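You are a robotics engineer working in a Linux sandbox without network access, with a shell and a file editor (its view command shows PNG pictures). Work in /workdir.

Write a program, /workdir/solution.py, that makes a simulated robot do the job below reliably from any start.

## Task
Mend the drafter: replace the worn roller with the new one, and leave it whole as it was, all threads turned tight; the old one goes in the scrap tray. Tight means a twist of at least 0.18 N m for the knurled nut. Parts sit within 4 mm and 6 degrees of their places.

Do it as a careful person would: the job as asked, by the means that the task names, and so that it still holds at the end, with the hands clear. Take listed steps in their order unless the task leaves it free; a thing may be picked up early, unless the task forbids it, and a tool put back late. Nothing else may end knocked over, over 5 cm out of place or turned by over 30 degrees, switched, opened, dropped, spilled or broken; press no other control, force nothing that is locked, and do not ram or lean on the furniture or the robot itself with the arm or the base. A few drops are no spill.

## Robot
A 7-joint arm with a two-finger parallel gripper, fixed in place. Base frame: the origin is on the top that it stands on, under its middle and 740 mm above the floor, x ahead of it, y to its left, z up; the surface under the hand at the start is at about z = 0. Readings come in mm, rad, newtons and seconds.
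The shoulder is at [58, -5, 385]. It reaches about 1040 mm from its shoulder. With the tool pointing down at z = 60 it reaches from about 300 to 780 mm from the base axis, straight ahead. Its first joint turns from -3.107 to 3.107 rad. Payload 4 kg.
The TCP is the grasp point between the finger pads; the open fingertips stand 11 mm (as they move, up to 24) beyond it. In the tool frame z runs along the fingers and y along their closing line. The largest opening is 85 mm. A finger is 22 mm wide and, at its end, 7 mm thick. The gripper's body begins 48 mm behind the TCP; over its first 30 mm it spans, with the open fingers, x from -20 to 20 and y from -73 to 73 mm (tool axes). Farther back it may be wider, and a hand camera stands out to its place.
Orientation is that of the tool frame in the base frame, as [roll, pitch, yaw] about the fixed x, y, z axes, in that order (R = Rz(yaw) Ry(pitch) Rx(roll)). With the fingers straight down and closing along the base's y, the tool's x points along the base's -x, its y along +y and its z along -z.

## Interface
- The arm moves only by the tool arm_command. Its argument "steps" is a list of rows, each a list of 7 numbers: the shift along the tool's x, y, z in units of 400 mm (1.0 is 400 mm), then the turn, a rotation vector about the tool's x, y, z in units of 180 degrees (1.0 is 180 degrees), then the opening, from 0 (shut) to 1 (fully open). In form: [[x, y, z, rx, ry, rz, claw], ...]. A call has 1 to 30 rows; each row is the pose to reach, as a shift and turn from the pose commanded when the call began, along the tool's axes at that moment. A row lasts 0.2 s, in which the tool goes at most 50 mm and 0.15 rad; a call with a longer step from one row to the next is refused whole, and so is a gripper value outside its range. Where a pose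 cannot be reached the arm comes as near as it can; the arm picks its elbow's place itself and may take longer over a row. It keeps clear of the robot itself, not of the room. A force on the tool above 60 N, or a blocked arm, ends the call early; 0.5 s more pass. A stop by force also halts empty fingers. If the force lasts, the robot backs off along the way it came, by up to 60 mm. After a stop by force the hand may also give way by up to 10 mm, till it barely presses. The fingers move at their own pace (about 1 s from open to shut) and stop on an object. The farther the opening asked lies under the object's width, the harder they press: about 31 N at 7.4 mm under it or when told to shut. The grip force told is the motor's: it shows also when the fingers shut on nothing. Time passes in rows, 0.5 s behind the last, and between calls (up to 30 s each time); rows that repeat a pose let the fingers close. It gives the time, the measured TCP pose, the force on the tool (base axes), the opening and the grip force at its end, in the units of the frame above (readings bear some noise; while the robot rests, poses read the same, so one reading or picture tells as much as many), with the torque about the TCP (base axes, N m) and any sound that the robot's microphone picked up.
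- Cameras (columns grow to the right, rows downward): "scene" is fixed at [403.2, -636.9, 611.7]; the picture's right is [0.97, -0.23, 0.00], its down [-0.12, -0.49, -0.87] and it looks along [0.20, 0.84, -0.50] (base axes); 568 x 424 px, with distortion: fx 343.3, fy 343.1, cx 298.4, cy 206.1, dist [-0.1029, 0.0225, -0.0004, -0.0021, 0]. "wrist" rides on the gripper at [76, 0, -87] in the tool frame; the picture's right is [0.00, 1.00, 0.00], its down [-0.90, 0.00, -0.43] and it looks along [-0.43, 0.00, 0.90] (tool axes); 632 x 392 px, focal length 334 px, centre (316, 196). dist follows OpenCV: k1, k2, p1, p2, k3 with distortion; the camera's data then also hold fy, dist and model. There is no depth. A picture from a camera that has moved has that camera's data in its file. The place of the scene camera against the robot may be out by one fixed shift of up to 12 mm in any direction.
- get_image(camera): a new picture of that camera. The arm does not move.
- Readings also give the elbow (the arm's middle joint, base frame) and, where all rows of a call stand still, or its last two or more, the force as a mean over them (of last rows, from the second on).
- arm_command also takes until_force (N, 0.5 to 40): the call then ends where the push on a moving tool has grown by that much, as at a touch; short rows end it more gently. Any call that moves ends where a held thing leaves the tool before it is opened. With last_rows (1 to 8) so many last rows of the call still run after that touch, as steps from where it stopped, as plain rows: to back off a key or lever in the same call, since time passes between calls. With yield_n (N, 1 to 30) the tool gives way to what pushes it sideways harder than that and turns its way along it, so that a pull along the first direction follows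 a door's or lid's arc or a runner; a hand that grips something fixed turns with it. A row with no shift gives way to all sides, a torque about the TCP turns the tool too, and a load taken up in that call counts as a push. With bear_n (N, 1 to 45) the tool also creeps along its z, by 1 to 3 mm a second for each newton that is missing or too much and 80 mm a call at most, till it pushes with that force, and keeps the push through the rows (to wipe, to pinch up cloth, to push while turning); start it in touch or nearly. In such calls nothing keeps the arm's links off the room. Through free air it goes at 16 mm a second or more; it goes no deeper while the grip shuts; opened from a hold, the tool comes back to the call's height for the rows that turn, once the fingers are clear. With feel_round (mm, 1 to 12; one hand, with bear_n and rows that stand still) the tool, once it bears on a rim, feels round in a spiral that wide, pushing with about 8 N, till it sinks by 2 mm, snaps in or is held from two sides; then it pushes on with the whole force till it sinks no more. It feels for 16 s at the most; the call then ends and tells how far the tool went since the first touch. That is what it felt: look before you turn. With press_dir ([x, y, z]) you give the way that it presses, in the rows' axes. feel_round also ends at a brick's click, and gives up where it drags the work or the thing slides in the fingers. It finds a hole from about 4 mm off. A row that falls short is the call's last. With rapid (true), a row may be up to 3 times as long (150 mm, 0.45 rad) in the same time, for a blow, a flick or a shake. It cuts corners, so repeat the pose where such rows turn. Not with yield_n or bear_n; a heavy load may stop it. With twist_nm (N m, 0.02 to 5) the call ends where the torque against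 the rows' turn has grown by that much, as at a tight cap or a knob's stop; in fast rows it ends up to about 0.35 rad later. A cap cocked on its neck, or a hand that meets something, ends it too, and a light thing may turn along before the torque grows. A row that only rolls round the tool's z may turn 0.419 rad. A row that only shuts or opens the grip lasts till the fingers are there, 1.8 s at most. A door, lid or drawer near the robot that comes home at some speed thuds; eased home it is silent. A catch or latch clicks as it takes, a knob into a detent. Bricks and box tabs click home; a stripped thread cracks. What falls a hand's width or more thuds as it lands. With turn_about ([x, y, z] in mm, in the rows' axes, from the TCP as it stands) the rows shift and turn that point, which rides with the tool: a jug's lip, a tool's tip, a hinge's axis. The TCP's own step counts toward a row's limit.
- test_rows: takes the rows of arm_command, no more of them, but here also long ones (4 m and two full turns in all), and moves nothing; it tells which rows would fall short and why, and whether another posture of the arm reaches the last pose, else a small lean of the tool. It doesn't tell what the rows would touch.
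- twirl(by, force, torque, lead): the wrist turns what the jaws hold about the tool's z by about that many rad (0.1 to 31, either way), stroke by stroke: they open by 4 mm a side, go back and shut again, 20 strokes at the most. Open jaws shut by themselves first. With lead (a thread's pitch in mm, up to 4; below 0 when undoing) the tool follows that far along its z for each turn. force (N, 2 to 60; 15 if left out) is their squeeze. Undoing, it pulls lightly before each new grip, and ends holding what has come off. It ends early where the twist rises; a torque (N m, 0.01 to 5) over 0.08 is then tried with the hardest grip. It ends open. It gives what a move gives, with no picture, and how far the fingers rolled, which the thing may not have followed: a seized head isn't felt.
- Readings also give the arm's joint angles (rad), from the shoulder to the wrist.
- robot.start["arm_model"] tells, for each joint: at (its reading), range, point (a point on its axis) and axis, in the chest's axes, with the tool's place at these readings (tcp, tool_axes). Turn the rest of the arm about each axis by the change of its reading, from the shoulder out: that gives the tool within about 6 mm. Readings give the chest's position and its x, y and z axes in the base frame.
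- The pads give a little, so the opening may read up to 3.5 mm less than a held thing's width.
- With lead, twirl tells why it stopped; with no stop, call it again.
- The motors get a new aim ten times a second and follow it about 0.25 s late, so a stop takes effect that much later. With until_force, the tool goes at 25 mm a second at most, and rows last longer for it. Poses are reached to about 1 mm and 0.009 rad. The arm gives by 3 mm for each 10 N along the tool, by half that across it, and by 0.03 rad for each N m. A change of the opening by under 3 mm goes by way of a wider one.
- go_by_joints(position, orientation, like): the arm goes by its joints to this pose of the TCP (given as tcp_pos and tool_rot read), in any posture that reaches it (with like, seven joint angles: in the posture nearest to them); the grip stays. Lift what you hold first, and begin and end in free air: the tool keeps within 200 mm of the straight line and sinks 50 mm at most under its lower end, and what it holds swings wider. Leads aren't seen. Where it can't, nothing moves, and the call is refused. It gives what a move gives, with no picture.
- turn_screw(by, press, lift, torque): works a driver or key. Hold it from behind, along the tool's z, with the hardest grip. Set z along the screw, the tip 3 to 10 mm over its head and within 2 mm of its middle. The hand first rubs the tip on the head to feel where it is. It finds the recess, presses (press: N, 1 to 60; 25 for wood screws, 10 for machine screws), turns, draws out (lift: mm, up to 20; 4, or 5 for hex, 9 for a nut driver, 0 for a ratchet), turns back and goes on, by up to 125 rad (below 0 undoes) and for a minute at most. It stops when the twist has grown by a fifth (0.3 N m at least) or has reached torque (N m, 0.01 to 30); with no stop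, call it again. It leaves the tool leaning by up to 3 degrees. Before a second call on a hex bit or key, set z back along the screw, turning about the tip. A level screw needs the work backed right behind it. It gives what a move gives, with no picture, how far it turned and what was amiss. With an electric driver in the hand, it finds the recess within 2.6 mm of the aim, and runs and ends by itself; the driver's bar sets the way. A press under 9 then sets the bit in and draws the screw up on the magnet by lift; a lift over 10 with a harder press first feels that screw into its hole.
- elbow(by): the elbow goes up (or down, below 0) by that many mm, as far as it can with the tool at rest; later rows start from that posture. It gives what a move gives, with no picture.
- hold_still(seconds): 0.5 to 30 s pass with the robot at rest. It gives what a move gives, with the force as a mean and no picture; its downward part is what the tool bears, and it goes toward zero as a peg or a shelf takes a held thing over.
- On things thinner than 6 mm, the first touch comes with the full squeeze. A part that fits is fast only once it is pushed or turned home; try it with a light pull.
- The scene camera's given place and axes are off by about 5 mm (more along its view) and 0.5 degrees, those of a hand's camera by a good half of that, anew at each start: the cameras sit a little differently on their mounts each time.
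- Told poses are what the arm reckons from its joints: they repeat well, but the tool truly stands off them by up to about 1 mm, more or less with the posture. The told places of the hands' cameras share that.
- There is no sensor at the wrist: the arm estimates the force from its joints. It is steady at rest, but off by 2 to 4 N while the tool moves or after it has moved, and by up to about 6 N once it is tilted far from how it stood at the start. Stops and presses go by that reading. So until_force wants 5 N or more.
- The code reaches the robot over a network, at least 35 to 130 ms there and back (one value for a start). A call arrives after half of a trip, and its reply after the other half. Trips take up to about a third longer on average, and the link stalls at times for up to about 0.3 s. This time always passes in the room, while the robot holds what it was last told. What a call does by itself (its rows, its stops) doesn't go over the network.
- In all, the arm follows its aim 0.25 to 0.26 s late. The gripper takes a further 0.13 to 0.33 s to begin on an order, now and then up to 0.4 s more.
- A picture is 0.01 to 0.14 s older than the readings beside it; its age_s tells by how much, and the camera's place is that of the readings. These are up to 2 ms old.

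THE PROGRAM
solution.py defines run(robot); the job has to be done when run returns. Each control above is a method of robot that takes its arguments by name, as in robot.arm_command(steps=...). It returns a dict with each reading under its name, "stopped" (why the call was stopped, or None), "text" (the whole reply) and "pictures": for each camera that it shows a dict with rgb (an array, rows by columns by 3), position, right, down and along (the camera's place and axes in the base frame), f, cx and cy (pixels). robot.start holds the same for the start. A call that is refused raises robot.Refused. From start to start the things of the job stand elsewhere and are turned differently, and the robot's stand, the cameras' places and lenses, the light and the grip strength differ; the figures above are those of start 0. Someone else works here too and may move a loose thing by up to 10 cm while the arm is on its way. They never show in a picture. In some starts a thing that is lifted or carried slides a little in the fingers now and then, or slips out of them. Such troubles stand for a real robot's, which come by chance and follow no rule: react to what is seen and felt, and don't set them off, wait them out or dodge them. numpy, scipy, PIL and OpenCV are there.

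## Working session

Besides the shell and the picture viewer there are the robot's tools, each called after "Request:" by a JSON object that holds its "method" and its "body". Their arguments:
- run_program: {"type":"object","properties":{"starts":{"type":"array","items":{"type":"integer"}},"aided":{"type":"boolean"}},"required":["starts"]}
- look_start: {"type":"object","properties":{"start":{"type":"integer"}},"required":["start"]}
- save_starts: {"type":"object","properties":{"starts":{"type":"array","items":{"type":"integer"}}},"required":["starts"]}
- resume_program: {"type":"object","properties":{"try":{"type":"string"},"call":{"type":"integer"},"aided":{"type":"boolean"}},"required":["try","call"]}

Start 0 reads:
t: 0.0
tcp_pos: [440.5, 132.5, 389.7]
tool_rot: [-3.142, 0.0, 3.14]
wrist_force: [0.0, 0.0, 0.0]
moment: [0.0, 0.0, 0.0]
grip_width: 85.1
grip_force: 0.0
joint angles: [-0.4, 0.433, -1.07, 1.602, 0.387, 1.339, 2.419]
elbow: [214.1, -75.1, 769.1]
chest position: [0.0, 0.1, 385.0]
chest axes: [[1.0, -0.0004, 0.0], [0.0004, 1.0, 0.0], [0.0, 0.0, 1.0]]
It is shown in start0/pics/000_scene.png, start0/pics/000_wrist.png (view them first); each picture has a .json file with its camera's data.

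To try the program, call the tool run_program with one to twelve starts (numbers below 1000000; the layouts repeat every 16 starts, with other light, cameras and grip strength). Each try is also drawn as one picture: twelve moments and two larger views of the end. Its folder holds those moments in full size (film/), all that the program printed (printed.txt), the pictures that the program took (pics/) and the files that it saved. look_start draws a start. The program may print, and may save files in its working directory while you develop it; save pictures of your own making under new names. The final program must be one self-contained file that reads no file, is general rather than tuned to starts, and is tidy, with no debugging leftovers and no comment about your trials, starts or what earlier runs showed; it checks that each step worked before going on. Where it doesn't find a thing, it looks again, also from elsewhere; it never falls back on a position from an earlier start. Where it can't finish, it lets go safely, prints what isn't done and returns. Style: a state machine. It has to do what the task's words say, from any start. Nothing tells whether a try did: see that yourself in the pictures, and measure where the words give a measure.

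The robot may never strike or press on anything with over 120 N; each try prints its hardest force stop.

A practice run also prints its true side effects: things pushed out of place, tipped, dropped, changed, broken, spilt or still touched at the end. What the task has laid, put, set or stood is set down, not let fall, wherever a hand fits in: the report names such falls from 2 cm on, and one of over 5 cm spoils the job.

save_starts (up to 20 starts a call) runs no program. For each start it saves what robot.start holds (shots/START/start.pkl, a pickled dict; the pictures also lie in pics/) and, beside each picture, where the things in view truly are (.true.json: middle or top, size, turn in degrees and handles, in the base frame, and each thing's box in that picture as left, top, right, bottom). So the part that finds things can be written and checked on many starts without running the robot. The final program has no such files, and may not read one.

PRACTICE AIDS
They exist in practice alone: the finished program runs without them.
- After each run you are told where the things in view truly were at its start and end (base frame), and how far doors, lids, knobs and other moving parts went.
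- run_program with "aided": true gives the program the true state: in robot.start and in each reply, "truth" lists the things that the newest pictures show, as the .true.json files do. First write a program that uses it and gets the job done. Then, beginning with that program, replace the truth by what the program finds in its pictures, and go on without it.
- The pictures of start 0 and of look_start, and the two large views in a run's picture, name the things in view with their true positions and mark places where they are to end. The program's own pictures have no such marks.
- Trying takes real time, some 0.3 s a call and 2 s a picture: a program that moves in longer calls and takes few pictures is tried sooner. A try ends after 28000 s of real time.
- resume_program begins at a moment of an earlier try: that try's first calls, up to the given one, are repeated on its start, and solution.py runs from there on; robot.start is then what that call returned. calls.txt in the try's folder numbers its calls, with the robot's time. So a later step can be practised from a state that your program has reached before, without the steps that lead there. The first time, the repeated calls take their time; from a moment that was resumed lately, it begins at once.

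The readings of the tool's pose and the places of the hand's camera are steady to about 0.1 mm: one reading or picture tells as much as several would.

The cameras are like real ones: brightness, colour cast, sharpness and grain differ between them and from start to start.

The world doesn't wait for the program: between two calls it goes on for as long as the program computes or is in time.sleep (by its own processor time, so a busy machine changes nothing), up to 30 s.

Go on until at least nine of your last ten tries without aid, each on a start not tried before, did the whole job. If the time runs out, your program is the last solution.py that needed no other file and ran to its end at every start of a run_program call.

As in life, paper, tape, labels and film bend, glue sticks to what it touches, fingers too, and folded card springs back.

```bash
cd /workdir; ls -laR . | head -50; cat start0/pics/*.json; nproc; free -g; python3 -V; pip list 2>/dev/null
```

```text
.:
total 16
drwxr-xr-x  4 agent agent 4096 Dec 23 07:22 .
drwxr-xr-x 22 root  root  4096 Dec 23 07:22 ..
drwxr-xr-x  2 agent agent 4096 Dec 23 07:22 pics
drwxr-xr-x  3 agent agent 4096 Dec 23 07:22 start0

./pics:
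total 8
drwxr-xr-x 2 agent agent 4096 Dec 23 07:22 .
drwxr-xr-x 4 agent agent 4096 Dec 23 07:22 ..

./start0:
total 12
drwxr-xr-x 3 agent agent 4096 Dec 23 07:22 .
drwxr-xr-x 4 agent agent 4096 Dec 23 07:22 ..
drwxr-xr-x 2 agent agent 4096 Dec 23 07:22 pics

./start0/pics:
total 676
drwxr-xr-x 2 agent agent   4096 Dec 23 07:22 .
drwxr-xr-x 3 agent agent   4096 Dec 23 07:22 ..
-rw-r--r-- 1 agent agent    274 Jan  1  1970 000_scene.json
-rw-r--r-- 1 agent agent 308977 Jan  1  1970 000_scene.png
-rw-r--r-- 1 agent agent    194 Jan  1  1970 000_wrist.json
-rw-r--r-- 1 agent agent 361969 Jan  1  1970 000_wrist.png
{"position": [403.2, -636.9, 611.7], "right": [0.9721, -0.2345, 0.0], "down": [-0.117, -0.4851, -0.8666], "along": [0.2032, 0.8425, -0.499], "f": 343.3, "cx": 298.4, "cy": 206.1, "fy": 343.1, "dist": [-0.1029, 0.0225, -0.0004, -0.0021, 0], "model": "radial", "age_s": 0.022}{"position": [364.9, 131.6, 475.3], "right": [0.0016, 1.0, -0.0007], "down": [0.9022, -0.0012, 0.4313], "along": [0.4313, -0.0013, -0.9022], "f": 334.4, "cx": 316.0, "cy": 196.0, "age_s": 0.038}2
               total        used        free      shared  buff/cache   available
Mem:               3           0           3           0           0           3
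Swap:              0           0           0
Python 3.13.15
```

View /workdir/start0/pics/000_scene.png

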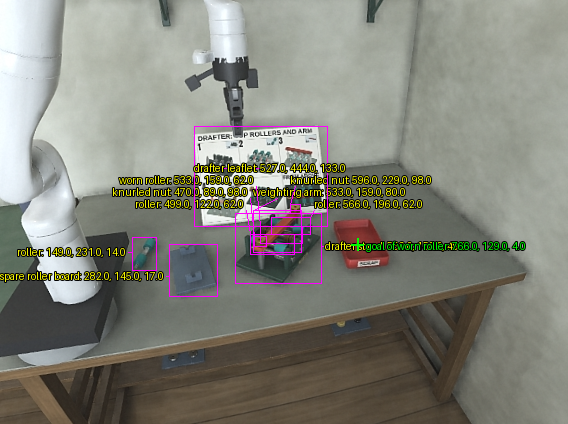

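View /workdir/start0/pics/000_wrist.png

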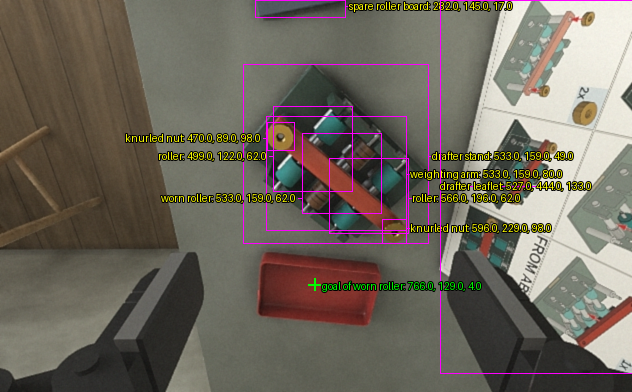

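Request:
{"method": "save_starts", "body": {"starts": [0,1,2,3,4,5,6,7,8,9,10,11,12,13,14,15]}}

```text
shots/0: start.pkl, pics/000_scene.true.json, pics/000_wrist.true.json
shots/1: start.pkl, pics/000_scene.true.json, pics/000_wrist.true.json
shots/2: start.pkl, pics/000_scene.true.json, pics/000_wrist.true.json
shots/3: start.pkl, pics/000_scene.true.json, pics/000_wrist.true.json
shots/4: start.pkl, pics/000_scene.true.json, pics/000_wrist.true.json
shots/5: start.pkl, pics/000_scene.true.json, pics/000_wrist.true.json
shots/6: start.pkl, pics/000_scene.true.json, pics/000_wrist.true.json
shots/7: start.pkl, pics/000_scene.true.json, pics/000_wrist.true.json
shots/8: start.pkl, pics/000_scene.true.json, pics/000_wrist.true.json
shots/9: start.pkl, pics/000_scene.true.json, pics/000_wrist.true.json
shots/10: start.pkl, pics/000_scene.true.json, pics/000_wrist.true.json
shots/11: start.pkl, pics/000_scene.true.json, pics/000_wrist.true.json
shots/12: start.pkl, pics/000_scene.true.json, pics/000_wrist.true.json
shots/13: start.pkl, pics/000_scene.true.json, pics/000_wrist.true.json
shots/14: start.pkl, pics/000_scene.true.json, pics/000_wrist.true.json
shots/15: start.pkl, pics/000_scene.true.json, pics/000_wrist.true.json
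```

```bash
cd /workdir; ls -R shots | head -30; python3 -c "
import numpy, scipy, PIL, cv2; print(numpy.__version__, scipy.__version__, PIL.__version__, cv2.__version__)"; python3 -c "import matplotlib" ; python3 -c "import sklearn"; python3 -c "import torch"; which gcc g++ cc
```

```text
shots:
0
1
10
11
12
13
14
15
2
3
4
5
6
7
8
9

shots/0:
pics
start.pkl

shots/0/pics:
000_scene.json
000_scene.png
000_scene.true.json
000_wrist.json
000_wrist.png
000_wrist.true.json

2.3.5 1.16.1 12.3.0 4.12.0Traceback (most recent call last):
  File "<string>", line 1, in <module>
    import matplotlib
ModuleNotFoundError: No module named 'matplotlib'
Traceback (most recent call last):
  File "<string>", line 1, in <module>
    import sklearn
ModuleNotFoundError: No module named 'sklearn'
Traceback (most recent call last):
  File "<string>", line 1, in <module>
    import torch
ModuleNotFoundError: No module named 'torch'
which: no gcc in (/usr/local/sbin:/usr/local/bin:/usr/sbin:/usr/bin:/sbin:/bin)
which: no g++ in (/usr/local/sbin:/usr/local/bin:/usr/sbin:/usr/bin:/sbin:/bin)
which: no cc in (/usr/local/sbin:/usr/local/bin:/usr/sbin:/usr/bin:/sbin:/bin)
```

```bash
cd /workdir; cat shots/0/pics/000_scene.true.json; echo; cat shots/0/pics/000_wrist.true.json; echo; python3 -c "
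import pickle
s=pickle.load(open('shots/0/start.pkl','rb'))
for k,v in s.items():
    if k=='pictures':
        for c,p in v.items(): print(c,{a:(b.shape if hasattr(b,'shape') else b) for a,b in p.items()})
    else: print(k,v)
"
python3 -c "
from PIL import Image
for cam in ['scene','wrist']:
  for g in range(2):
    ims=[Image.open(f'shots/{i}/pics/000_{cam}.png') for i in range(g*8,g*8+8)]
    w=max(i.size[0] for i in ims);h=max(i.size[1] for i in ims)
    print([i.size for i in ims])
    M=Image.new('RGB',(w*3,h*3))
    for k,i in enumerate(ims): M.paste(i,((k%3)*w,(k//3)*h))
    M.save(f'pics/m_{cam}{g}.png')
"
```

```text
{"time_s": 0.0, "things": [{"name": "drafter stand", "centre": [533.0, 159.0, 49.0], "size": [230.0, 152.0, 97.0], "yaw": 48.0, "tilt": 0, "foot_top_z": [0.0, 97.0], "box": [235, 213, 321, 283]}, {"name": "roller", "centre": [499.0, 122.0, 62.0], "size": [28.0, 144.0, 28.0], "yaw": 48.0, "tilt": 0, "foot_top_z": [48.0, 76.0], "box": [250, 234, 294, 254]}, {"name": "roller", "centre": [149.0, 231.0, 14.0], "size": [28.0, 144.0, 28.0], "yaw": -13.0, "tilt": 34, "foot_top_z": [-5.0, 33.0], "box": [132, 237, 156, 270]}, {"name": "roller", "centre": [566.0, 196.0, 62.0], "size": [28.0, 144.0, 28.0], "yaw": 48.0, "tilt": 0, "foot_top_z": [48.0, 76.0], "box": [271, 217, 310, 234]}, {"name": "weighting arm", "centre": [533.0, 159.0, 80.0], "size": [216.0, 26.0, 20.0], "yaw": 48.0, "tilt": 0, "foot_top_z": [70.0, 90.0], "box": [253, 210, 301, 252]}, {"name": "knurled nut", "centre": [470.0, 89.0, 98.0], "size": [30.0, 30.0, 16.0], "yaw": 48.0, "tilt": 0, "foot_top_z": [90.0, 106.0], "box": [254, 236, 266, 246]}, {"name": "knurled nut", "centre": [596.0, 229.0, 98.0], "size": [30.0, 30.0, 16.0], "yaw": 48.0, "tilt": 0, "foot_top_z": [90.0, 106.0], "box": [290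, 204, 300, 213]}, {"name": "worn roller", "centre": [533.0, 159.0, 62.0], "size": [28.0, 144.0, 28.0], "yaw": 48.0, "tilt": 0, "foot_top_z": [48.0, 76.0], "box": [260, 226, 302, 243]}, {"name": "draft scrap", "top": [766.0, 129.0, 4.0], "size": [114.0, 194.0], "yaw": -8.0}, {"name": "spare roller board", "centre": [282.0, 145.0, 17.0], "size": [100.0, 190.0, 33.0], "yaw": 9.0, "tilt": 0, "foot_top_z": [0.0, 33.0], "box": [169, 244, 217, 296]}, {"name": "drafter leaflet", "centre": [527.0, 444.0, 133.0], "size": [420.0, 193.0, 265.0], "yaw": -2.0, "tilt": 0, "foot_top_z": [0.0, 265.0], "box": [194, 126, 327, 226]}]}
{"time_s": 0.0, "things": [{"name": "drafter stand", "centre": [533.0, 159.0, 49.0], "size": [230.0, 152.0, 97.0], "yaw": 48.0, "tilt": 0, "foot_top_z": [0.0, 97.0], "box": [243, 64, 428, 243]}, {"name": "roller", "centre": [499.0, 122.0, 62.0], "size": [28.0, 144.0, 28.0], "yaw": 48.0, "tilt": 0, "foot_top_z": [48.0, 76.0], "box": [273, 106, 352, 191]}, {"name": "roller", "centre": [149.0, 231.0, 14.0], "size": [28.0, 144.0, 28.0], "yaw": -13.0, "tilt": 34, "foot_top_z": [-5.0, 33.0]}, {"name": "roller", "centre": [566.0, 196.0, 62.0], "size": [28.0, 144.0, 28.0], "yaw": 48.0, "tilt": 0, "foot_top_z": [48.0, 76.0], "box": [329, 158, 408, 233]}, {"name": "weighting arm", "centre": [533.0, 159.0, 80.0], "size": [216.0, 26.0, 20.0], "yaw": 48.0, "tilt": 0, "foot_top_z": [70.0, 90.0], "box": [266, 116, 406, 230]}, {"name": "knurled nut", "centre": [470.0, 89.0, 98.0], "size": [30.0, 30.0, 16.0], "yaw": 48.0, "tilt": 0, "foot_top_z": [90.0, 106.0], "box": [267, 122, 294, 150]}, {"name": "knurled nut", "centre": [596.0, 229.0, 98.0], "size": [30.0, 30.0, 16.0], "yaw": 48.0, "tilt": 0, "foot_top_z": [90.0, 106.0], "box": [382, 219, 406, 243]}, {"name": "worn roller",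 "centre": [533.0, 159.0, 62.0], "size": [28.0, 144.0, 28.0], "yaw": 48.0, "tilt": 0, "foot_top_z": [48.0, 76.0], "box": [302, 133, 381, 213]}, {"name": "draft scrap", "top": [766.0, 129.0, 4.0], "size": [114.0, 194.0], "yaw": -8.0}, {"name": "spare roller board", "centre": [282.0, 145.0, 17.0], "size": [100.0, 190.0, 33.0], "yaw": 9.0, "tilt": 0, "foot_top_z": [0.0, 33.0], "box": [255, 0, 345, 17]}, {"name": "drafter leaflet", "centre": [527.0, 444.0, 133.0], "size": [420.0, 193.0, 265.0], "yaw": -2.0, "tilt": 0, "foot_top_z": [0.0, 265.0], "box": [440, 0, 632, 373]}]}
stopped None
text t: 0.0
tcp_pos: [440.5, 132.5, 389.7]
tool_rot: [-3.142, 0.0, 3.14]
wrist_force: [0.0, 0.0, 0.0]
moment: [0.0, 0.0, 0.0]
grip_width: 85.1
grip_force: 0.0
joint angles: [-0.4, 0.433, -1.07, 1.602, 0.387, 1.339, 2.419]
elbow: [214.1, -75.1, 769.1]
chest position: [0.0, 0.1, 385.0]
chest axes: [[1.0, -0.0004, 0.0], [0.0004, 1.0, 0.0], [0.0, 0.0, 1.0]]
t 0.0
tcp_pos [440.5, 132.5, 389.7]
tool_rot [-3.142, 0.0, 3.14]
wrist_force [0.0, 0.0, 0.0]
moment [0.0, 0.0, 0.0]
grip_width 85.1
grip_force 0.0
joint angles [-0.4, 0.433, -1.07, 1.602, 0.387, 1.339, 2.419]
elbow [214.1, -75.1, 769.1]
chest position [0.0, 0.1, 385.0]
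chest axes [[1.0, -0.0004, 0.0], [0.0004, 1.0, 0.0], [0.0, 0.0, 1.0]]
scene {'position': (3,), 'right': (3,), 'down': (3,), 'along': (3,), 'f': 343.3, 'cx': 298.4, 'cy': 206.1, 'fy': 343.1, 'dist': (5,), 'model': 'radial', 'age_s': 0.022, 'rgb': (424, 568, 3)}
wrist {'position': (3,), 'right': (3,), 'down': (3,), 'along': (3,), 'f': 334.4, 'cx': 316.0, 'cy': 196.0, 'age_s': 0.038, 'rgb': (392, 632, 3)}
arm_model {'at': [-0.39951, 0.43267, -1.07006, 1.60239, 0.38816, 1.33849, 2.41868], 'range': [[-3.05433, 3.05433], [-2.19911, 2.19911], [-3.05433, 3.05433], [0.03491, 2.53073], [-3.05433, 3.05433], [-2.04204, 2.04204], [-3.05433, 3.05433]], 'point': [[60.0, 0.0, -128.3], [57.9, -5.0, 0.0], [136.7, -45.1, 191.0], [214.5, -74.7, 384.4], [363.2, 64.2, 338.8], [440.4, 132.5, 314.5], [440.4, 132.6, 147.0]], 'axis': [[0.0, 0.0, 1.0], [0.389, 0.9212, 0.0], [-0.3862, 0.1631, -0.9079], [-0.5469, 0.7521, 0.3678], [-0.7302, -0.6434, 0.2298], [-0.6612, 0.7502, -0.0005], [-0.0007, 0.0001, 1.0]], 'slides': [False, False, False, False, False, False, False], 'tcp': [440.5, 132.6, 5.0], 'tool_axes': [[-1.0, 0.0005, -0.0007], [0.0005, 1.0, -0.0001], [0.0007, -0.0001, -1.0]]}
[(568, 424), (568, 424), (568, 424), (568, 424), (568, 424), (568, 424), (568, 424), (568, 424)]
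[(568, 424), (568, 424), (568, 424), (568, 424), (568, 424), (568, 424), (568, 424), (568, 424)]
[(632, 392), (632, 392), (632, 392), (632, 392), (632, 392), (632, 392), (632, 392), (632, 392)]
[(632, 392), (632, 392), (632, 392), (632, 392), (632, 392), (632, 392), (632, 392), (632, 392)]
```

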